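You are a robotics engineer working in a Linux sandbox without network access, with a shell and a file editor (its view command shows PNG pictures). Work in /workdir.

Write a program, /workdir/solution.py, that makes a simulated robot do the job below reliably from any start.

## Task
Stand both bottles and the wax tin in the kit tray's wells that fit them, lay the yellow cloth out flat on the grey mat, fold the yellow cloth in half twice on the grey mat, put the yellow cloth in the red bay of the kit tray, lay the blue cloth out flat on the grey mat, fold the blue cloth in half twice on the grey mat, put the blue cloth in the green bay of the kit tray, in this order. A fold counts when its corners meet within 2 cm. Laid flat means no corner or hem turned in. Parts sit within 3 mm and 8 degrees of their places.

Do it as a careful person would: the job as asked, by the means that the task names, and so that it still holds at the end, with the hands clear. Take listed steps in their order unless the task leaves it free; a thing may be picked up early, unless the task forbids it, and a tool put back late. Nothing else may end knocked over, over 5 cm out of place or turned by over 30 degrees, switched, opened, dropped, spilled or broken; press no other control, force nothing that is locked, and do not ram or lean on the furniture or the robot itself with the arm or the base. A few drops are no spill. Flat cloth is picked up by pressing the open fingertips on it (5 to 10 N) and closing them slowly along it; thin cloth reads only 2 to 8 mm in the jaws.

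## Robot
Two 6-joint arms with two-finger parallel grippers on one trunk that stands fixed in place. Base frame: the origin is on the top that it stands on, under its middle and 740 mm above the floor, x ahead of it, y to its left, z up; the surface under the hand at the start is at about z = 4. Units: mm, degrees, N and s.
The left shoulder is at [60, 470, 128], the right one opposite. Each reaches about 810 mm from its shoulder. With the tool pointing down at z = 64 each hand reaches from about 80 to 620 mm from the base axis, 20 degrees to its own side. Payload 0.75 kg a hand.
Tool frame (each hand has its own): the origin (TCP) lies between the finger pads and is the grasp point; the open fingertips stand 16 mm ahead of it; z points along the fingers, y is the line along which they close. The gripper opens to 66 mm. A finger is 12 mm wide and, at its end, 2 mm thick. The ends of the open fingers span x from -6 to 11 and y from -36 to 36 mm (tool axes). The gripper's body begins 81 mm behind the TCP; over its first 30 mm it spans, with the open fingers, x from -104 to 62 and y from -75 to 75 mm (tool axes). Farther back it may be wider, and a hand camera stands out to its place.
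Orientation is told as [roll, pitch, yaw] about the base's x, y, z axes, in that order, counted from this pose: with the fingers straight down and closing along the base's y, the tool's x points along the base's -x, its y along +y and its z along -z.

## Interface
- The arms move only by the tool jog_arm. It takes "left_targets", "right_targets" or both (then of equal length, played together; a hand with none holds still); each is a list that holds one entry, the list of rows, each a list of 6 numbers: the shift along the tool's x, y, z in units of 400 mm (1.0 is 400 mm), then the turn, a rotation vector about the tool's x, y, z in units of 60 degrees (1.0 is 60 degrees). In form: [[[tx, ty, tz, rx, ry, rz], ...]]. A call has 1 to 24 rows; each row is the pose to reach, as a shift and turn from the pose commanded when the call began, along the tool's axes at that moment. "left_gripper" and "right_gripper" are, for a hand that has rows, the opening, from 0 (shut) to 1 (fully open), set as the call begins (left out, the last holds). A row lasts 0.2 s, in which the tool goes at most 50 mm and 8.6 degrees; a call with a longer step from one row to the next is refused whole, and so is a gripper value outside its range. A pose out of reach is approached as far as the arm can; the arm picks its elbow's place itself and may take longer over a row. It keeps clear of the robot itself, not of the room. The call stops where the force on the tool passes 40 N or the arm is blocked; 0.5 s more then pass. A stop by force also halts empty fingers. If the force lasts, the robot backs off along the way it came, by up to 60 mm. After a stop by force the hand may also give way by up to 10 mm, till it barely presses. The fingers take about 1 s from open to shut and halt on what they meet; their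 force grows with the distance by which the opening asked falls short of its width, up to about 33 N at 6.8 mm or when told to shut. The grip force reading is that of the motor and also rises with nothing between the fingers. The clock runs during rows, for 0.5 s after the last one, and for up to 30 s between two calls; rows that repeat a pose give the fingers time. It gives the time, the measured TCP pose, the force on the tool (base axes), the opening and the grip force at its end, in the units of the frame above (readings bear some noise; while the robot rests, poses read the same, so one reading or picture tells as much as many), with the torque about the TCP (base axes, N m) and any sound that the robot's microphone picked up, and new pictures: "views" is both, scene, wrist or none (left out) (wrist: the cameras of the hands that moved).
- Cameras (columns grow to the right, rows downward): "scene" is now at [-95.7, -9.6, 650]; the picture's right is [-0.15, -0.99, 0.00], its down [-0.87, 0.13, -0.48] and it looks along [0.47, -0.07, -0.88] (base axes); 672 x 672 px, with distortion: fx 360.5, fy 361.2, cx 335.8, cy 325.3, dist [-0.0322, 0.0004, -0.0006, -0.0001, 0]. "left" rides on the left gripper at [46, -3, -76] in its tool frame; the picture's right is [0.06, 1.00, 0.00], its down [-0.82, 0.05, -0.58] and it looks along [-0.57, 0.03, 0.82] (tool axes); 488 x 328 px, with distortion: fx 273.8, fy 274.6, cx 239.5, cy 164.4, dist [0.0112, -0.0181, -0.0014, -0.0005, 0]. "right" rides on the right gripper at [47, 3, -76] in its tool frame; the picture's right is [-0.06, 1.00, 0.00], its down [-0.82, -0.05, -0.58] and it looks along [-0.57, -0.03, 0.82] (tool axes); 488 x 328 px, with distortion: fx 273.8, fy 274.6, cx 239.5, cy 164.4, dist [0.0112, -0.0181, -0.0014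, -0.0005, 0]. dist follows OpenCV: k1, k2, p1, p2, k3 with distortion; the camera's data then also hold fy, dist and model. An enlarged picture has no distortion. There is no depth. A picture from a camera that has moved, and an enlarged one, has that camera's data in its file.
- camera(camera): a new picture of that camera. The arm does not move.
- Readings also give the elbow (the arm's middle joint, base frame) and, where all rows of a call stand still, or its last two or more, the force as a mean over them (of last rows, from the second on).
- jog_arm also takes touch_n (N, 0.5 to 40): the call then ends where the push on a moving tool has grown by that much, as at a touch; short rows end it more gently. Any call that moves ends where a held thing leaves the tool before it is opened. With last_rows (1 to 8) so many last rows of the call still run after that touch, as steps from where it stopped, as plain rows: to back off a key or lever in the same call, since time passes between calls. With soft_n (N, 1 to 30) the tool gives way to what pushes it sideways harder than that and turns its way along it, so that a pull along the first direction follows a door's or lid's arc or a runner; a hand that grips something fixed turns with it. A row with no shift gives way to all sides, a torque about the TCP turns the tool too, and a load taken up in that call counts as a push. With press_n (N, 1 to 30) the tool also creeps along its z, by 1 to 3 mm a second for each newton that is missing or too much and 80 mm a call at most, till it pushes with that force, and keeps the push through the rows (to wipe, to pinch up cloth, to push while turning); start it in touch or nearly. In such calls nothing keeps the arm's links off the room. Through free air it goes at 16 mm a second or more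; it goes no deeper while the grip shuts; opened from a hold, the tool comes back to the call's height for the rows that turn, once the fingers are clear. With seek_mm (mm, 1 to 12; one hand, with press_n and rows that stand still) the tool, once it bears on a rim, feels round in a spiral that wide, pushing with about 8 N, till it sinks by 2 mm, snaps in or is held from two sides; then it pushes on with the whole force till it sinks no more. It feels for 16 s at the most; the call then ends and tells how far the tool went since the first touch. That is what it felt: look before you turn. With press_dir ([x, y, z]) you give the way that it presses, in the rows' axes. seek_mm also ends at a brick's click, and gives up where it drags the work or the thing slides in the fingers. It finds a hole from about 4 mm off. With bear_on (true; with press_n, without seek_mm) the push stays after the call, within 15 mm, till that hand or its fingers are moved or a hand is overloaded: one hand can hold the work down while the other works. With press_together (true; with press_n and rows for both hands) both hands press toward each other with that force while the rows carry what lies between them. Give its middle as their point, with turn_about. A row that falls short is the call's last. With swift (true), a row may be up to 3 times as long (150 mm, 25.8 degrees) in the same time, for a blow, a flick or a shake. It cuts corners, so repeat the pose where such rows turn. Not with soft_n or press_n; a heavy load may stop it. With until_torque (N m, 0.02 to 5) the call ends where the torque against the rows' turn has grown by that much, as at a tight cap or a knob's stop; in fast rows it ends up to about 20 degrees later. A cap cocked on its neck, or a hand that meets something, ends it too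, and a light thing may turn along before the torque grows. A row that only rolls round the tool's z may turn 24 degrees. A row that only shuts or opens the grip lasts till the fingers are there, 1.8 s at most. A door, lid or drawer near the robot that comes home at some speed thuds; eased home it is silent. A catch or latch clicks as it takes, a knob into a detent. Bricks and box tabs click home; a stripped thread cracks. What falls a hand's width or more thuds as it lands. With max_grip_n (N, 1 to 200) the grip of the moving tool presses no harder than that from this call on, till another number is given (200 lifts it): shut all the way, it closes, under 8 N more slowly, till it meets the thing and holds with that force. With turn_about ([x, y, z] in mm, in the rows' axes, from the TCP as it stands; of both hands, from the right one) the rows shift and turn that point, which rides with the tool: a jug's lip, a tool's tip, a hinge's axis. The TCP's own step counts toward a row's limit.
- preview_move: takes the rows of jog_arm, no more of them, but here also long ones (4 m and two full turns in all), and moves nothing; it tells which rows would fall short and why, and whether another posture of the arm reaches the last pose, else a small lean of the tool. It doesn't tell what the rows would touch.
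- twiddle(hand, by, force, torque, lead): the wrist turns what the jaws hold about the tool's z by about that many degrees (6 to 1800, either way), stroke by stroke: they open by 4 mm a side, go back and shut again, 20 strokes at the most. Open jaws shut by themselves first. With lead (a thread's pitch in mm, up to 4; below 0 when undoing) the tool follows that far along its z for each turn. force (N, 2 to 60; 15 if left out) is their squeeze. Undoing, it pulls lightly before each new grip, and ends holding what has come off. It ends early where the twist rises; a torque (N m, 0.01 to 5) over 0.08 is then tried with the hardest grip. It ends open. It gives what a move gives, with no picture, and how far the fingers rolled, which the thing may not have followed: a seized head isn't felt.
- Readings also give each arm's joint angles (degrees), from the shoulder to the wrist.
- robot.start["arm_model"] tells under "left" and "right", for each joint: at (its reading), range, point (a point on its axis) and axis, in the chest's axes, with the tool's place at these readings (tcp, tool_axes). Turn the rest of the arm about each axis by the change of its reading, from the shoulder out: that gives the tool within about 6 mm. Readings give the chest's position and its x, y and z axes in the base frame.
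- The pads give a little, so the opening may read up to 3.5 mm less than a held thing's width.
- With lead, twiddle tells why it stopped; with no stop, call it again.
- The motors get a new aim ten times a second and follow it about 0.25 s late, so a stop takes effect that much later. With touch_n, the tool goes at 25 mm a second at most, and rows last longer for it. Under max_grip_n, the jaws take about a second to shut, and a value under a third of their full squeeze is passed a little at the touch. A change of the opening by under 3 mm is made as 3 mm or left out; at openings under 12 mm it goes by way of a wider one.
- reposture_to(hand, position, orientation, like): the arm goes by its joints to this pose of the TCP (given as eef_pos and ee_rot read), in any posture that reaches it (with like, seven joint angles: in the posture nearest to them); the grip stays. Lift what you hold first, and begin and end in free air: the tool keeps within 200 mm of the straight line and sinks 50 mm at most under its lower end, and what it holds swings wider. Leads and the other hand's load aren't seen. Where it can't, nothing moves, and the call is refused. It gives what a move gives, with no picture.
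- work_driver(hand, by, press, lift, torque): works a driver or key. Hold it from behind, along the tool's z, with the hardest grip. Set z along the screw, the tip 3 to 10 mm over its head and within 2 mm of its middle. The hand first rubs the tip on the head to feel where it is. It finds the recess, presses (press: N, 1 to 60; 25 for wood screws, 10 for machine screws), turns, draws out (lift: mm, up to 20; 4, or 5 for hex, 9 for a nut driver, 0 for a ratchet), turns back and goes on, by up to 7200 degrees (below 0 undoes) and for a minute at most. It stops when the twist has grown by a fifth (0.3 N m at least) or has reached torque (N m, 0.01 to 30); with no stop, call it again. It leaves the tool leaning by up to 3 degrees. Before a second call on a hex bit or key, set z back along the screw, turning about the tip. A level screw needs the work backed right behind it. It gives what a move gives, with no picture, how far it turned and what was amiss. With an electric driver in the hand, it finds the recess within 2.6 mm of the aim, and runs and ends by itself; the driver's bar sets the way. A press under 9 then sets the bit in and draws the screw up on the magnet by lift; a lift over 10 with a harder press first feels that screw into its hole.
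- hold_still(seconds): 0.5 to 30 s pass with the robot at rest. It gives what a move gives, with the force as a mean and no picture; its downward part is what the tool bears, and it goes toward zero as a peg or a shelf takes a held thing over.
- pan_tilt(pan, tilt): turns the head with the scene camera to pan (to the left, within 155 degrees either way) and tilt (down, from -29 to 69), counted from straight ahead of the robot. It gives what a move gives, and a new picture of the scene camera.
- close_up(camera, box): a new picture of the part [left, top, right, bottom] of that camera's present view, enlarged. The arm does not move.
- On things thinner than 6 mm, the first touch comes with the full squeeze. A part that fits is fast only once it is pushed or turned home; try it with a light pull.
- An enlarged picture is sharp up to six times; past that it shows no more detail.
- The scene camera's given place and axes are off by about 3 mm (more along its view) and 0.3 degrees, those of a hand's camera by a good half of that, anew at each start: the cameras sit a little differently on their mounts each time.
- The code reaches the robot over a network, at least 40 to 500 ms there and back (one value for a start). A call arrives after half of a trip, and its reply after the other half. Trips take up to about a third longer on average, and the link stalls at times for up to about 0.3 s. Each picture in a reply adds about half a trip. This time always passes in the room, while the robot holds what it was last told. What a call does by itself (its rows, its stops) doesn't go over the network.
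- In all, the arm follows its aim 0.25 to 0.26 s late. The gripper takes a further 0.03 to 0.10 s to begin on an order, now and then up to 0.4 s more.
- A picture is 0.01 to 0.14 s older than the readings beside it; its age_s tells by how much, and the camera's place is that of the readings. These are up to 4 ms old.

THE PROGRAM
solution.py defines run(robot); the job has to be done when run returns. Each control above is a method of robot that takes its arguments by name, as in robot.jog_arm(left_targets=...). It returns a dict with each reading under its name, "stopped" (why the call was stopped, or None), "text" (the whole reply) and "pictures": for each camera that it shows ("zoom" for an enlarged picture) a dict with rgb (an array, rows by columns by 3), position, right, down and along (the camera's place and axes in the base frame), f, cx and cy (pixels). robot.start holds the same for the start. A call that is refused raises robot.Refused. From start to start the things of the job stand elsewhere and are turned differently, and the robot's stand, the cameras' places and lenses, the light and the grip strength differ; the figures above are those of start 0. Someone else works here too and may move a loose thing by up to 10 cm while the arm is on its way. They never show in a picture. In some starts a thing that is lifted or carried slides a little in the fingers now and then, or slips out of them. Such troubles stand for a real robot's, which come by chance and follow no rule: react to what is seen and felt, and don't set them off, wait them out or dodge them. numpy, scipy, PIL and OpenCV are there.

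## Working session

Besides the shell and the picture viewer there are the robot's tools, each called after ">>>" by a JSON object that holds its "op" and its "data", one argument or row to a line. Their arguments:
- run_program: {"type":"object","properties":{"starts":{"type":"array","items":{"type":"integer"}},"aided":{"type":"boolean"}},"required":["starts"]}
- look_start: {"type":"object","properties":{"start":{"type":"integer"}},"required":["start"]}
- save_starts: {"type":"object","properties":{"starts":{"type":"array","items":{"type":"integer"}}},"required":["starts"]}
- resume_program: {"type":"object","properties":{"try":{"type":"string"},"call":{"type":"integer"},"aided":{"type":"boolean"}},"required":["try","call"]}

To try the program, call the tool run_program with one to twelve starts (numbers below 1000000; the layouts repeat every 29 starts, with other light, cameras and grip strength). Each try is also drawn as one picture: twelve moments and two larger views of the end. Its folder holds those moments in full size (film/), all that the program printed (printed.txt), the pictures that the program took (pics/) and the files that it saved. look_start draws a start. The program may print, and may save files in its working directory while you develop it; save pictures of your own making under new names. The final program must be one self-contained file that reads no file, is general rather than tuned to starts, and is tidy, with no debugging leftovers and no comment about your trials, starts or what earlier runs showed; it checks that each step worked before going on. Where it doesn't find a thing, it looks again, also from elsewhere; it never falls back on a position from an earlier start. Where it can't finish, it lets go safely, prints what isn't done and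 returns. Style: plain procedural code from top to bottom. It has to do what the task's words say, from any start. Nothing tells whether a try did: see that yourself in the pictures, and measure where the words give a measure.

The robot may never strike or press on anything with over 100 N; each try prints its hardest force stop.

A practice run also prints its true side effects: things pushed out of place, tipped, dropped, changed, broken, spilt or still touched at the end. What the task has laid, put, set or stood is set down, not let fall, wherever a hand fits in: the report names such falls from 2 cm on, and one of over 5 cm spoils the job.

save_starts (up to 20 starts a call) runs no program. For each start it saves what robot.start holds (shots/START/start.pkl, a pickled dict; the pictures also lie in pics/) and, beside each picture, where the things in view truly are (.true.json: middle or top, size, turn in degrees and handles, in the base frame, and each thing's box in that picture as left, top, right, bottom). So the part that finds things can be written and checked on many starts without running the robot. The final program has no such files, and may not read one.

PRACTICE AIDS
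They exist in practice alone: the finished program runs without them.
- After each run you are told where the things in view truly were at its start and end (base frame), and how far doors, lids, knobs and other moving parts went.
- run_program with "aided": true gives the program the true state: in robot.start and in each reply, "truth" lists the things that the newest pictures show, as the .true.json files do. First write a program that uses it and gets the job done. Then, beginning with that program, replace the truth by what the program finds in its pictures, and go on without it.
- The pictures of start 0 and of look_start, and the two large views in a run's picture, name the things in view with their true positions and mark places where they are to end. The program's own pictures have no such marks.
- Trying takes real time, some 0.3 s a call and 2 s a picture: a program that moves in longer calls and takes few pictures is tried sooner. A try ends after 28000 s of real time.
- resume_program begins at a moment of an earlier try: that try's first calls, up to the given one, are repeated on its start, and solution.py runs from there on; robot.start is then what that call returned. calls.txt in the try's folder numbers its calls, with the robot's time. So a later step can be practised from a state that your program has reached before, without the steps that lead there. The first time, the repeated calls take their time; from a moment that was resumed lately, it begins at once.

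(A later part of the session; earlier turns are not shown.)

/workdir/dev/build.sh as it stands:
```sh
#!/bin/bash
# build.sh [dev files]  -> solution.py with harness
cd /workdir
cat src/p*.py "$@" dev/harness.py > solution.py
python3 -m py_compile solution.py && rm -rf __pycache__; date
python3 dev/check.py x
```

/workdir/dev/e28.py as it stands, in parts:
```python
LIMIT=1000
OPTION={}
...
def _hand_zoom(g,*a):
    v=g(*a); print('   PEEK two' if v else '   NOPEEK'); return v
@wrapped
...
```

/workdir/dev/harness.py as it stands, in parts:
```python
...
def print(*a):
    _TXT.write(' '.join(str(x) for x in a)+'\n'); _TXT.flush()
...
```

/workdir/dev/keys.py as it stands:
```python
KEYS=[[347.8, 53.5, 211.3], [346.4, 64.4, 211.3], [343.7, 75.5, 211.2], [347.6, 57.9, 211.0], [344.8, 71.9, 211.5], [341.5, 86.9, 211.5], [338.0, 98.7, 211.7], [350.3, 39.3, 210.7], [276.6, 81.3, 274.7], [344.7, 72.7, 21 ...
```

```bash
cd /workdir && python3 - <<'EOF'
p='dev/e28.py'; s=open(p).read()
s=s.replace("    v=g(*a); print('   PEEK two' if v else '   NOPEEK'); return v","    try: v=g(*a)\n    except Exception: print('   PEEKERR',_tb.format_exc()); v=None\n    print('   PEEK two' if v else '   NOPEEK'); return v")
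s=s.replace("LIMIT=1000","LIMIT=980")
open(p,'w').write(s)
EOF
dev/build.sh dev/keys.py dev/e28.py; cp -r src dev/src_035; cat dev/s5.py 2>/dev/null || cat s5.py
```

```text
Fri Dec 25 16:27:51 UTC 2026
undefined: set()
unused: ['_survey', '_find_cloth', '_spread', '_fold_flat', '_fold_again', '_stow', '_pinch', '_let_go', '_off_wells', '_run', '_see_folded', '_corner_spread', '_hand_zoom', '_check_corners', '_see_stowed', '_smooth_corner', '_fold_and_stow', 'tell'] []
import re,sys,glob,numpy as np
run=sys.argv[1]
for d in sorted(glob.glob(f'runs/{run}_start*'),key=lambda s:int(s.split('start')[1])):
    out=[]; ph=''; seen=0
    for l in open(d+'/log.txt'):
        l=l.strip()
        if l.startswith('OFF'): out.append('items '+l.split()[-1])
        if l.startswith('CASE'):
            o=dict(x.split('=') for x in l.split()[3:]); out.append('\n   '+l.split()[2][0]+' '+' '.join(k[:2]+v for k,v in list(o.items())[:int(sys.argv[2]) if len(sys.argv)>2 else 1])); ph=''; seen=0
        elif l.startswith('SEEN'): seen+=1
        elif l in('FOLD1','FOLD2','STOW'): ph=l
        elif l.startswith('OWN'):
            t=l.split()[1]; c3=np.array(eval(re.search(r'\[\[.*\]\]',l).group(0))); c=c3[:,:2]; far=round(np.linalg.norm(c[:,None]-c,axis=2).max()); f3=round(np.linalg.norm(c3[:,None]-c3,axis=2).max())
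            if t=='flat': out.append('n%d '%seen+re.search(r't=\d+',l).group(0))
            elif t=='one': out.append('one%d,%d'%(np.linalg.norm(c[0]-c[3]),np.linalg.norm(c[1]-c[2])))
            else: out.append(f'{t}{far}/{f3}')
        elif l.startswith('NEAT'): out[-1]+='' if l.split()[2]=='True' else 'REJ'
        elif l.startswith('TAMP'): out.append(l[-1:]+':')
        elif l.startswith('PINCH') and ph in('FOLD2','STOW'): out.append('g'+re.search(r"'r', ([\d.]+)",l).group(1))
        elif l.startswith('SETBACK') and 'not even' not in l and 'neatly' not in l: out.append('!'+l[8:28].replace(' ','_'))
        elif 'STOP' in l: out.append('STOP')
    print(d.split('start')[1],' '.join(out))
```

>>> {"op": "run_program", "data": {
  "starts": [82,83,84,85,86,87,88,89,90,91,92,93],
  "aided": true
}}

```text
start 82: the program ran to its end; ended at 1027 s after 591 calls; force stops 0; side effects: none; picture: runs/035_start82/film.png
truly, at the start (base frame, mm): white polish bottle middle [291.0, -633.0, 55.0], turned 37.0 degrees; lemon oil bottle middle [462.0, -565.0, 43.0], turned 6.0 degrees; wax tin middle [81.0, -635.0, 17.0], turned -8.0 degrees; yellow cloth middle [211.0, 219.0, 15.0], its own corners [[205.0, 227.0, 1.0], [129.0, 142.0, 1.0], [218.0, 112.0, 1.0], [308.0, 313.0, 5.0]], 43% lying open; grey mat top [345.0, -60.0, 4.0], turned -90.0 degrees; red bay of the kit tray top [267.0, -347.0, 5.0], turned -90.0 degrees; blue cloth middle [441.0, 253.0, 15.0], its own corners [[354.0, 286.0, 1.0], [434.0, 237.0, 1.0], [548.0, 212.0, 1.0], [452.0, 366.0, 1.0]], 32% lying open; green bay of the kit tray top [444.0, -347.0, 5.0], turned -90.0 degrees
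truly, at the end (base frame, mm): white polish bottle middle [466.0, -469.0, 60.0], turned 74.0 degrees; lemon oil bottle middle [356.0, -470.0, 48.0], turned 19.0 degrees; wax tin middle [246.0, -469.0, 22.0], turned 78.0 degrees; yellow cloth middle [347.0, -79.0, 8.0], its own corners [[256.0, 38.0, 21.0], [484.0, 6.0, 9.0], [429.0, -232.0, 5.0], [241.0, -135.0, 17.0]], 85% lying open; grey mat top [345.0, -60.0, 4.0], turned -90.0 degrees; red bay of the kit tray top [267.0, -346.0, 5.0], turned -90.0 degrees; blue cloth middle [441.0, 253.0, 15.0], its own corners [[354.0, 286.0, 1.0], [434.0, 237.0, 1.0], [548.0, 212.0, 1.0], [452.0, 366.0, 1.0]], 32% lying open; green bay of the kit tray top [444.0, -346.0, 5.0], turned -90.0 degrees; kit tray middle [355.0, -380.0, 12.0], turned -90.0 degrees

start 83: the program ran to its end; ended at 1091 s after 662 calls; force stops 0; side effects: none; picture: runs/035_start83/film.png
truly, at the start (base frame, mm): white polish bottle middle [336.0, -599.0, 55.0], turned 169.0 degrees; lemon oil bottle middle [230.0, -556.0, 43.0], turned -76.0 degrees; wax tin middle [470.0, -550.0, 17.0], turned 12.0 degrees; yellow cloth middle [239.0, 252.0, 18.0], its own corners [[236.0, 267.0, 1.0], [193.0, 158.0, 2.0], [275.0, 144.0, 8.0], [316.0, 356.0, 5.0]], 39% lying open; grey mat top [395.0, -10.0, 4.0], turned -90.0 degrees; red bay of the kit tray top [316.0, -297.0, 5.0], turned -90.0 degrees; blue cloth middle [535.0, 312.0, 16.0], its own corners [[455.0, 356.0, 5.0], [517.0, 299.0, 1.0], [627.0, 237.0, 1.0], [532.0, 298.0, 42.0]], 27% lying open; green bay of the kit tray top [493.0, -297.0, 5.0], turned -90.0 degrees; kit tray middle [405.0, -330.0, 12.0], turned -90.0 degrees
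truly, at the end (base frame, mm): white polish bottle middle [516.0, -419.0, 60.0], turned -161.0 degrees; lemon oil bottle middle [405.0, -419.0, 48.0], turned -40.0 degrees; wax tin middle [295.0, -419.0, 22.0], turned 35.0 degrees; yellow cloth middle [331.0, -291.0, 10.0], its own corners [[277.0, -235.0, 26.0], [270.0, -257.0, 6.0], [263.0, -251.0, 20.0], [268.0, -236.0, 15.0]], 25% lying open; grey mat top [395.0, -10.0, 4.0], turned -90.0 degrees; red bay of the kit tray top [317.0, -296.0, 5.0], turned -90.0 degrees; blue cloth middle [485.0, -279.0, 9.0], its own corners [[421.0, -225.0, 8.0], [419.0, -226.0, 14.0], [420.0, -223.0, 15.0], [447.0, -234.0, 6.0]], 26% lying open; green bay of the kit tray top [494.0, -296.0, 5.0], turned -90.0 degrees; kit tray middle [405.0, -330.0, 12.0], turned -90.0 degrees

start 84: the program ran to its end; ended at 1001 s after 523 calls; force stops 0; side effects: none; picture: runs/035_start84/film.png
truly, at the start (base frame, mm): white polish bottle middle [251.0, -604.0, 55.0], turned -172.0 degrees; lemon oil bottle middle [423.0, -511.0, 43.0], turned 176.0 degrees; wax tin middle [237.0, -514.0, 17.0], turned -80.0 degrees; yellow cloth middle [246.0, 266.0, 15.0], its own corners [[222.0, 265.0, 1.0], [205.0, 177.0, 1.0], [290.0, 170.0, 26.0], [304.0, 363.0, 1.0]], 41% lying open; grey mat top [395.0, -10.0, 4.0], turned -90.0 degrees; red bay of the kit tray top [316.0, -297.0, 5.0], turned -90.0 degrees; blue cloth middle [545.0, 269.0, 15.0], its own corners [[463.0, 317.0, 1.0], [522.0, 273.0, 1.0], [653.0, 218.0, 1.0], [618.0, 349.0, 1.0]], 31% lying open; green bay of the kit tray top [493.0, -297.0, 5.0], turned -90.0 degrees; kit tray middle [405.0, -330.0, 12.0], turned -90.0 degrees
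truly, at the end (base frame, mm): white polish bottle middle [517.0, -420.0, 60.0], turned -131.0 degrees; lemon oil bottle middle [406.0, -419.0, 48.0], turned -170.0 degrees; wax tin middle [295.0, -420.0, 22.0], turned -53.0 degrees; yellow cloth middle [323.0, -290.0, 9.0], its own corners [[261.0, -244.0, 6.0], [259.0, -238.0, 6.0], [258.0, -236.0, 6.0], [264.0, -235.0, 22.0]], 26% lying open; grey mat top [395.0, -10.0, 4.0], turned -90.0 degrees; red bay of the kit tray top [317.0, -296.0, 5.0], turned -90.0 degrees; blue cloth middle [373.0, -20.0, 6.0], its own corners [[244.0, -147.0, 5.0], [478.0, -125.0, 15.0], [485.0, 83.0, 5.0], [254.0, 104.0, 5.0]], 95% lying open; green bay of the kit tray top [494.0, -296.0, 5.0], turned -90.0 degrees; kit tray middle [406.0, -330.0, 12.0], turned -90.0 degrees

start 85: the program ran to its end; ended at 988 s after 592 calls; force stops 0; side effects: none; picture: runs/035_start85/film.png
truly, at the start (base frame, mm): white polish bottle middle [187.0, -591.0, 55.0], turned 139.0 degrees; lemon oil bottle middle [583.0, -597.0, 43.0], turned -89.0 degrees; wax tin middle [306.0, -616.0, 17.0], turned 102.0 degrees; yellow cloth middle [285.0, 241.0, 15.0], its own corners [[262.0, 266.0, 1.0], [200.0, 182.0, 2.0], [288.0, 107.0, 1.0], [380.0, 260.0, 1.0]], 44% lying open; grey mat top [395.0, -60.0, 4.0], turned -90.0 degrees; red bay of the kit tray top [317.0, -347.0, 5.0], turned -90.0 degrees; blue cloth middle [527.0, 275.0, 17.0], its own corners [[434.0, 285.0, 1.0], [512.0, 258.0, 1.0], [622.0, 245.0, 1.0], [565.0, 379.0, 1.0]], 29% lying open; green bay of the kit tray top [494.0, -347.0, 5.0], turned -90.0 degrees
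truly, at the end (base frame, mm): white polish bottle middle [516.0, -471.0, 60.0], turned -178.0 degrees; lemon oil bottle middle [404.0, -471.0, 48.0], turned -76.0 degrees; wax tin middle [295.0, -470.0, 22.0], turned 133.0 degrees; yellow cloth middle [327.0, -346.0, 10.0], its own corners [[273.0, -296.0, 29.0], [261.0, -292.0, 13.0], [268.0, -294.0, 6.0], [279.0, -299.0, 35.0]], 26% lying open; grey mat top [395.0, -60.0, 4.0], turned -90.0 degrees; red bay of the kit tray top [316.0, -347.0, 5.0], turned -90.0 degrees; blue cloth middle [372.0, -49.0, 6.0], its own corners [[248.0, 74.0, 10.0], [489.0, 63.0, 16.0], [496.0, -169.0, 19.0], [248.0, -161.0, 17.0]], 95% lying open; green bay of the kit tray top [493.0, -346.0, 5.0], turned -90.0 degrees; kit tray middle [405.0, -380.0, 12.0], turned -90.0 degrees

start 86: the program ran to its end; ended at 1005 s after 637 calls; force stops 0; side effects: none; picture: runs/035_start86/film.png
truly, at the start (base frame, mm): white polish bottle middle [399.0, -593.0, 55.0], turned -121.0 degrees; lemon oil bottle middle [642.0, -429.0, 43.0], turned -95.0 degrees; wax tin middle [546.0, -571.0, 17.0], turned -24.0 degrees; yellow cloth middle [313.0, 317.0, 15.0], its own corners [[288.0, 341.0, 1.0], [257.0, 246.0, 23.0], [313.0, 242.0, 3.0], [404.0, 380.0, 1.0]], 40% lying open; grey mat top [395.0, -10.0, 4.0], turned -90.0 degrees; red bay of the kit tray top [316.0, -297.0, 5.0], turned -90.0 degrees; blue cloth middle [543.0, 263.0, 15.0], its own corners [[450.0, 244.0, 1.0], [525.0, 243.0, 1.0], [660.0, 285.0, 1.0], [550.0, 374.0, 1.0]], 32% lying open; green bay of the kit tray top [493.0, -297.0, 5.0], turned -90.0 degrees
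truly, at the end (base frame, mm): white polish bottle middle [516.0, -419.0, 60.0], turned -94.0 degrees; lemon oil bottle middle [405.0, -419.0, 48.0], turned -91.0 degrees; wax tin middle [296.0, -420.0, 22.0], turned 1.0 degrees; yellow cloth middle [325.0, -287.0, 9.0], its own corners [[266.0, -230.0, 6.0], [262.0, -233.0, 22.0], [263.0, -236.0, 7.0], [262.0, -234.0, 6.0]], 26% lying open; grey mat top [395.0, -10.0, 4.0], turned -90.0 degrees; red bay of the kit tray top [317.0, -297.0, 5.0], turned -90.0 degrees; blue cloth middle [384.0, -14.0, 6.0], its own corners [[503.0, 92.0, 20.0], [276.0, 113.0, 5.0], [258.0, -106.0, 5.0], [497.0, -141.0, 7.0]], 94% lying open; green bay of the kit tray top [494.0, -297.0, 5.0], turned -90.0 degrees; kit tray middle [405.0, -330.0, 12.0], turned -90.0 degrees

start 87: the program ran to its end; ended at 1017 s after 625 calls; force stops 2, the hardest at 40 N; side effects: none; picture: runs/035_start87/film.png
truly, at the start (base frame, mm): white polish bottle middle [347.0, -538.0, 55.0], turned 105.0 degrees; lemon oil bottle middle [552.0, -510.0, 43.0], turned 119.0 degrees; wax tin middle [234.0, -532.0, 17.0], turned -158.0 degrees; yellow cloth middle [217.0, 231.0, 16.0], its own corners [[189.0, 256.0, 2.0], [171.0, 189.0, 36.0], [260.0, 122.0, 7.0], [281.0, 345.0, 5.0]], 40% lying open; grey mat top [345.0, -10.0, 4.0], turned -90.0 degrees; red bay of the kit tray top [266.0, -297.0, 5.0], turned -90.0 degrees; blue cloth middle [496.0, 291.0, 15.0], its own corners [[423.0, 325.0, 1.0], [485.0, 271.0, 1.0], [597.0, 254.0, 1.0], [527.0, 288.0, 33.0]], 23% lying open; green bay of the kit tray top [443.0, -297.0, 5.0], turned -90.0 degrees; kit tray middle [355.0, -330.0, 12.0], turned -90.0 degrees
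truly, at the end (base frame, mm): white polish bottle middle [465.0, -419.0, 60.0], turned 124.0 degrees; lemon oil bottle middle [355.0, -420.0, 48.0], turned 133.0 degrees; wax tin middle [245.0, -420.0, 22.0], turned -122.0 degrees; yellow cloth middle [346.0, -19.0, 6.0], its own corners [[220.0, 108.0, 8.0], [226.0, -135.0, 22.0], [463.0, -137.0, 10.0], [462.0, 93.0, 15.0]], 96% lying open; grey mat top [345.0, -10.0, 4.0], turned -90.0 degrees; red bay of the kit tray top [266.0, -296.0, 5.0], turned -90.0 degrees; blue cloth middle [496.0, 291.0, 15.0], its own corners [[423.0, 325.0, 1.0], [485.0, 271.0, 1.0], [597.0, 254.0, 1.0], [527.0, 288.0, 33.0]], 23% lying open; green bay of the kit tray top [443.0, -297.0, 5.0], turned -90.0 degrees; kit tray middle [355.0, -330.0, 12.0], turned -90.0 degrees

start 88: the program ran to its end; ended at 1005 s after 613 calls; force stops 0; side effects: none; picture: runs/035_start88/film.png
truly, at the start (base frame, mm): white polish bottle middle [180.0, -535.0, 55.0], turned 179.0 degrees; lemon oil bottle middle [386.0, -569.0, 43.0], turned -100.0 degrees; wax tin middle [266.0, -517.0, 17.0], turned 173.0 degrees; yellow cloth middle [287.0, 342.0, 17.0], its own corners [[278.0, 355.0, 1.0], [223.0, 269.0, 18.0], [318.0, 224.0, 1.0], [360.0, 449.0, 5.0]], 41% lying open; grey mat top [395.0, -10.0, 4.0], turned -90.0 degrees; red bay of the kit tray top [317.0, -297.0, 5.0], turned -90.0 degrees; blue cloth middle [554.0, 245.0, 14.0], its own corners [[470.0, 299.0, 1.0], [526.0, 255.0, 1.0], [649.0, 195.0, 1.0], [645.0, 319.0, 1.0]], 30% lying open; green bay of the kit tray top [494.0, -297.0, 5.0], turned -90.0 degrees; kit tray middle [405.0, -330.0, 12.0], turned -90.0 degrees
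truly, at the end (base frame, mm): white polish bottle middle [516.0, -419.0, 60.0], turned -146.0 degrees; lemon oil bottle middle [405.0, -419.0, 48.0], turned -74.0 degrees; wax tin middle [296.0, -420.0, 22.0], turned -161.0 degrees; yellow cloth middle [327.0, -292.0, 10.0], its own corners [[264.0, -247.0, 6.0], [262.0, -245.0, 12.0], [270.0, -232.0, 18.0], [260.0, -253.0, 13.0]], 26% lying open; grey mat top [395.0, -10.0, 4.0], turned -90.0 degrees; red bay of the kit tray top [317.0, -296.0, 5.0], turned -90.0 degrees; blue cloth middle [329.0, -33.0, 12.0], its own corners [[330.0, -170.0, 9.0], [408.0, 66.0, 11.0], [377.0, 97.0, 5.0], [342.0, -111.0, 8.0]], 43% lying open; green bay of the kit tray top [494.0, -296.0, 5.0], turned -90.0 degrees; kit tray middle [405.0, -330.0, 12.0], turned -90.0 degrees

start 89: the program ran to its end; ended at 1016 s after 562 calls; force stops 0; side effects: none; picture: runs/035_start89/film.png
truly, at the start (base frame, mm): white polish bottle middle [421.0, -581.0, 55.0], turned -85.0 degrees; lemon oil bottle middle [308.0, -534.0, 43.0], turned -30.0 degrees; wax tin middle [533.0, -538.0, 17.0], turned -53.0 degrees; yellow cloth middle [279.0, 255.0, 16.0], its own corners [[252.0, 277.0, 1.0], [199.0, 187.0, 2.0], [284.0, 133.0, 27.0], [386.0, 299.0, 4.0]], 40% lying open; grey mat top [395.0, -10.0, 4.0], turned -90.0 degrees; red bay of the kit tray top [316.0, -297.0, 5.0], turned -90.0 degrees; blue cloth middle [582.0, 227.0, 14.0], its own corners [[503.0, 284.0, 1.0], [554.0, 233.0, 1.0], [691.0, 173.0, 1.0], [640.0, 319.0, 1.0]], 32% lying open; green bay of the kit tray top [493.0, -297.0, 5.0], turned -90.0 degrees; kit tray middle [405.0, -330.0, 12.0], turned -90.0 degrees
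truly, at the end (base frame, mm): white polish bottle middle [516.0, -420.0, 60.0], turned -62.0 degrees; lemon oil bottle middle [404.0, -419.0, 48.0], turned -8.0 degrees; wax tin middle [296.0, -420.0, 22.0], turned -32.0 degrees; yellow cloth middle [333.0, -293.0, 10.0], its own corners [[277.0, -247.0, 6.0], [272.0, -244.0, 22.0], [271.0, -252.0, 19.0], [281.0, -242.0, 33.0]], 25% lying open; grey mat top [395.0, -10.0, 4.0], turned -90.0 degrees; red bay of the kit tray top [317.0, -296.0, 5.0], turned -90.0 degrees; blue cloth middle [494.0, -289.0, 9.0], its own corners [[433.0, -233.0, 8.0], [434.0, -228.0, 8.0], [436.0, -226.0, 6.0], [434.0, -235.0, 15.0]], 27% lying open; green bay of the kit tray top [494.0, -296.0, 5.0], turned -90.0 degrees; kit tray middle [405.0, -330.0, 12.0], turned -90.0 degrees

start 90: the program ran to its end; ended at 1002 s after 625 calls; force stops 0; side effects: none; picture: runs/035_start90/film.png
truly, at the start (base frame, mm): white polish bottle middle [267.0, -634.0, 55.0], turned 23.0 degrees; lemon oil bottle middle [460.0, -589.0, 43.0], turned 18.0 degrees; wax tin middle [583.0, -597.0, 17.0], turned -161.0 degrees; yellow cloth middle [246.0, 256.0, 15.0], its own corners [[248.0, 259.0, 1.0], [169.0, 234.0, 30.0], [237.0, 137.0, 1.0], [350.0, 284.0, 2.0]], 39% lying open; grey mat top [395.0, -60.0, 4.0], turned -90.0 degrees; red bay of the kit tray top [316.0, -347.0, 5.0], turned -90.0 degrees; blue cloth middle [548.0, 212.0, 15.0], its own corners [[459.0, 218.0, 1.0], [532.0, 197.0, 1.0], [639.0, 176.0, 1.0], [615.0, 298.0, 1.0]], 29% lying open; green bay of the kit tray top [493.0, -347.0, 5.0], turned -90.0 degrees
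truly, at the end (base frame, mm): white polish bottle middle [516.0, -470.0, 60.0], turned 62.0 degrees; lemon oil bottle middle [404.0, -470.0, 48.0], turned 34.0 degrees; wax tin middle [578.0, -596.0, 17.0], turned -163.0 degrees; yellow cloth middle [330.0, -336.0, 12.0], its own corners [[276.0, -302.0, 15.0], [254.0, -301.0, 6.0], [265.0, -320.0, 14.0], [279.0, -299.0, 6.0]], 26% lying open; grey mat top [395.0, -60.0, 4.0], turned -90.0 degrees; red bay of the kit tray top [316.0, -347.0, 5.0], turned -90.0 degrees; blue cloth middle [350.0, -85.0, 8.0], its own corners [[484.0, -201.0, 19.0], [375.0, -28.0, 5.0], [189.0, -23.0, 10.0], [385.0, 3.0, 17.0]], 50% lying open; green bay of the kit tray top [493.0, -347.0, 5.0], turned -90.0 degrees; kit tray middle [405.0, -380.0, 12.0], turned -90.0 degrees

start 91: the program ran to its end; ended at 995 s after 537 calls; force stops 1, the hardest at 40 N; side effects: none; picture: runs/035_start91/film.png
truly, at the start (base frame, mm): white polish bottle middle [380.0, -519.0, 55.0], turned 83.0 degrees; lemon oil bottle middle [202.0, -551.0, 43.0], turned 93.0 degrees; wax tin middle [645.0, -528.0, 17.0], turned -30.0 degrees; yellow cloth middle [286.0, 326.0, 14.0], its own corners [[270.0, 340.0, 1.0], [186.0, 272.0, 2.0], [279.0, 204.0, 1.0], [377.0, 380.0, 1.0]], 43% lying open; grey mat top [395.0, -10.0, 4.0], turned -90.0 degrees; red bay of the kit tray top [316.0, -297.0, 5.0], turned -90.0 degrees; blue cloth middle [549.0, 260.0, 17.0], its own corners [[480.0, 307.0, 1.0], [532.0, 247.0, 1.0], [611.0, 166.0, 1.0], [550.0, 234.0, 42.0]], 25% lying open; green bay of the kit tray top [493.0, -297.0, 5.0], turned -90.0 degrees
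truly, at the end (base frame, mm): white polish bottle middle [522.0, -419.0, 60.0], turned 97.0 degrees; lemon oil bottle middle [411.0, -420.0, 48.0], turned 130.0 degrees; wax tin middle [300.0, -421.0, 22.0], turned -16.0 degrees; yellow cloth middle [396.0, -14.0, 6.0], its own corners [[285.0, -138.0, 18.0], [516.0, -121.0, 5.0], [517.0, 119.0, 8.0], [283.0, 94.0, 21.0]], 95% lying open; grey mat top [395.0, -10.0, 4.0], turned -90.0 degrees; red bay of the kit tray top [321.0, -298.0, 5.0], turned -90.0 degrees; blue cloth middle [549.0, 260.0, 17.0], its own corners [[480.0, 307.0, 1.0], [532.0, 247.0, 1.0], [611.0, 166.0, 1.0], [550.0, 234.0, 42.0]], 25% lying open; green bay of the kit tray top [498.0, -296.0, 5.0], turned -90.0 degrees; kit tray middle [410.0, -330.0, 12.0], turned -90.0 degrees

start 92: the program ran to its end; ended at 1001 s after 547 calls; force stops 0; side effects: none; picture: runs/035_start92/film.png
truly, at the start (base frame, mm): white polish bottle middle [129.0, -585.0, 55.0], turned -157.0 degrees; lemon oil bottle middle [321.0, -529.0, 43.0], turned -172.0 degrees; wax tin middle [471.0, -537.0, 17.0], turned 169.0 degrees; yellow cloth middle [137.0, 248.0, 16.0], its own corners [[136.0, 261.0, 1.0], [64.0, 190.0, 21.0], [114.0, 141.0, 6.0], [254.0, 308.0, 2.0]], 40% lying open; grey mat top [295.0, -10.0, 4.0], turned -90.0 degrees; red bay of the kit tray top [216.0, -297.0, 5.0], turned -90.0 degrees; blue cloth middle [465.0, 251.0, 14.0], its own corners [[390.0, 305.0, 1.0], [450.0, 246.0, 1.0], [547.0, 201.0, 1.0], [549.0, 335.0, 1.0]], 31% lying open; green bay of the kit tray top [393.0, -297.0, 5.0], turned -90.0 degrees
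truly, at the end (base frame, mm): white polish bottle middle [415.0, -419.0, 60.0], turned -91.0 degrees; lemon oil bottle middle [304.0, -419.0, 48.0], turned -148.0 degrees; wax tin middle [195.0, -419.0, 22.0], turned -163.0 degrees; yellow cloth middle [305.0, -25.0, 13.0], its own corners [[200.0, 94.0, 20.0], [295.0, -6.0, 5.0], [356.0, -127.0, 35.0], [205.0, -10.0, 5.0]], 45% lying open; grey mat top [295.0, -10.0, 4.0], turned -90.0 degrees; red bay of the kit tray top [216.0, -296.0, 5.0], turned -90.0 degrees; blue cloth middle [465.0, 251.0, 14.0], its own corners [[390.0, 305.0, 1.0], [450.0, 246.0, 1.0], [547.0, 201.0, 1.0], [549.0, 335.0, 1.0]], 31% lying open; green bay of the kit tray top [393.0, -297.0, 5.0], turned -90.0 degrees; kit tray middle [305.0, -330.0, 12.0], turned -90.0 degrees

start 93: the program ran to its end; ended at 1005 s after 625 calls; force stops 0; side effects: none; picture: runs/035_start93/film.png
truly, at the start (base frame, mm): white polish bottle middle [371.0, -511.0, 55.0], turned -114.0 degrees; lemon oil bottle middle [472.0, -568.0, 43.0], turned 166.0 degrees; wax tin middle [204.0, -515.0, 17.0], turned -61.0 degrees; yellow cloth middle [264.0, 292.0, 15.0], its own corners [[224.0, 283.0, 1.0], [223.0, 194.0, 2.0], [325.0, 186.0, 8.0], [317.0, 374.0, 1.0]], 42% lying open; grey mat top [395.0, -10.0, 4.0], turned -90.0 degrees; red bay of the kit tray top [316.0, -297.0, 5.0], turned -90.0 degrees; blue cloth middle [568.0, 302.0, 15.0], its own corners [[482.0, 286.0, 1.0], [562.0, 287.0, 1.0], [677.0, 333.0, 1.0], [564.0, 417.0, 1.0]], 32% lying open; green bay of the kit tray top [493.0, -297.0, 5.0], turned -90.0 degrees; kit tray middle [405.0, -330.0, 12.0], turned -90.0 degrees
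truly, at the end (base frame, mm): white polish bottle middle [514.0, -420.0, 60.0], turned -100.0 degrees; lemon oil bottle middle [403.0, -420.0, 48.0], turned -173.0 degrees; wax tin middle [293.0, -419.0, 22.0], turned -33.0 degrees; yellow cloth middle [331.0, -287.0, 10.0], its own corners [[264.0, -244.0, 24.0], [270.0, -242.0, 20.0], [269.0, -237.0, 21.0], [278.0, -261.0, 8.0]], 25% lying open; grey mat top [395.0, -10.0, 4.0], turned -90.0 degrees; red bay of the kit tray top [315.0, -297.0, 5.0], turned -90.0 degrees; blue cloth middle [373.0, 0.0, 6.0], its own corners [[497.0, 121.0, 6.0], [498.0, -127.0, 10.0], [249.0, -120.0, 5.0], [249.0, 129.0, 11.0]], 96% lying open; green bay of the kit tray top [492.0, -297.0, 5.0], turned -90.0 degrees; kit tray middle [404.0, -330.0, 12.0], turned -90.0 degrees
```

```bash
cd /workdir && S=$(ls dev/s5.py s5.py 2>/dev/null|head -1) && python3 - <<EOF
p='$S'; s=open(p).read()
if 'GAUGE' not in s:
    s=s.replace("        elif l.startswith('TAMP'): out.append(l[-1:]+':')","        elif l.startswith('TAMP'): out.append('T:')\n        elif l.startswith('GAUGE'): out.append('G'+l.split()[1])\n        elif l.startswith('OVER'): out.append('O'+l.split()[1])\n        elif l.startswith(('NOPEEK','PEEKERR','Traceback','Not done','Stopped')): out.append('['+l[:50]+']')")
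    open(p,'w').write(s)
EOF
python3 $S 035
```

```text
82 items t=172 
   y hi11 n5 t=343 !out_of_reach 
   y hi16 n14 t=906 !out_of_reach 
   y hi11 [Stopped: time] !time [Not done: folding and stowing the yellow cloth] [Not done: folding and stowing the blue cloth]
83 items t=169 
   y hi16 n5 t=359 one4,5 g2.1 two16/18 O6 G23 g3.0 bay23/31 
   b hi11 n9 t=913 one4,16 g2.7 two18/21 O-1 G9 g9.0 G18 bay23/31 T: G9 bay27/30 T: G5 bay29/31 
   b hi16 [Stopped: time] !time [Not done: folding and stowing the blue cloth]
84 items t=202 
   y hi11 n10 t=694 one7,5 g5.6 two10/22 O5 G17 g9.9 G19 bay6/28 T: G17 bay9/21 T: G15 bay9/19 
   b hi16 [Stopped: time] !time [Not done: folding and stowing the blue cloth]
85 items t=165 
   y hi16 n5 t=341 one4,1 g9.1 two17/24 O-1 G24 g4.2 bay19/31 
   b hi11 n6 t=718 one6,2 g2.3 two17/24 O2 G17 g7.5 G16 bay9/25 T: G17 bay18/25 T: G11 bay24/25 
   b hi16 [Stopped: time] !time [Not done: folding and stowing the blue cloth]
86 items t=153 
   y hi11 n7 t=363 one1,2 g2.1 two9/20 O-2 G15 g5.8 G23 bay22/36 T: G23 bay13/26 T: G10 bay7/17 
   b hi16 n4 t=675 one7,4 g4.1 two8/9 O-1 G13 g6.0 G15 bay11/12 T: G10 bay11/12 T: G9 bay26/26 
   b hi11 [Stopped: time] !time [Not done: folding and stowing the blue cloth]
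87 items t=150 
   y hi16 STOP !stopped_in_row_4_(ri STOP n5 t=281 !out_of_reach 
   y hi11 n5 t=494 !out_of_reach 
   y hi16 n5 t=677 !out_of_reach 
   y hi11 n6 t=905 !out_of_reach 
   y hi16 [Stopped: time] !time [Not done: folding and stowing the yellow cloth] [Not done: folding and stowing the blue cloth]
88 items t=159 
   y hi11 n8 t=437 one9,5 g2.3 two24/30 O7 G23 g3.1 G33 bay25/26 T: G21 bay22/23 T: G24 bay23/23 
   b hi16 n4 t=745 one7,5 g2.0 two9/16 O-0 G14 g7.9 G31 bay10/30 T: G16 bay11/18 T: G11 bay11/13 
   b hi11 [Stopped: time] !time [Not done: folding and stowing the blue cloth]
89 items t=176 
   y hi16 n5 t=416 one11,4 g1.9 two18/23 O1 G28 g10.0 bay14/28 
   b hi11 n6 t=819 one6,4 g2.7 two12/21 O-1 G21 g9.2 G20 bay11/19 T: G18 bay11/17 T: G12 bay9/13 
   b hi16 [Stopped: time] !time [Not done: folding and stowing the blue cloth]
90 STOP items t=146 items t=156 items t=167 items t=177 items t=188 items t=198 
   y hi16 n6 t=439 one3,6 g2.3 two15/15 O1 G13 g9.0 bay25/26 
   b hi11 n5 t=748 one15,5 g6.7 two19/19 O0 G20 g6.1 bay13/22 
   b hi16 [Stopped: time] !time [Not done: standing the wax tin in its well] [Not done: folding and stowing the blue cloth]
91 STOP items t=193 
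   y hi16 n11 t=689 one8,15 g2.2 two23/24 O21 !the_upper_layers_ove 
   y hi11 [Stopped: time] !time [Not done: folding and stowing the yellow cloth] [Not done: folding and stowing the blue cloth]
92 items t=179 
   y hi11 n5 t=381 !out_of_reach 
   y hi16 n6 t=656 !out_of_reach 
   y hi11 n5 t=919 !out_of_reach 
   y hi16 [Stopped: time] !time [Not done: folding and stowing the yellow cloth] [Not done: folding and stowing the blue cloth]
93 items t=167 
   y hi11 n5 t=323 one5,7 g43.5 !the_way_was_blocked one5,7 g3.2 two16/20 O-2 G17 g3.0 bay26/29 
   b hi16 n4 t=617 one1,16 g1.9 two28/29 O3 G27 g6.8 G25 bay15/17 T: G20 bay12/14 T: G18 bay11/13 
   b hi11 [Stopped: time] !time [Not done: folding and stowing the blue cloth]
```

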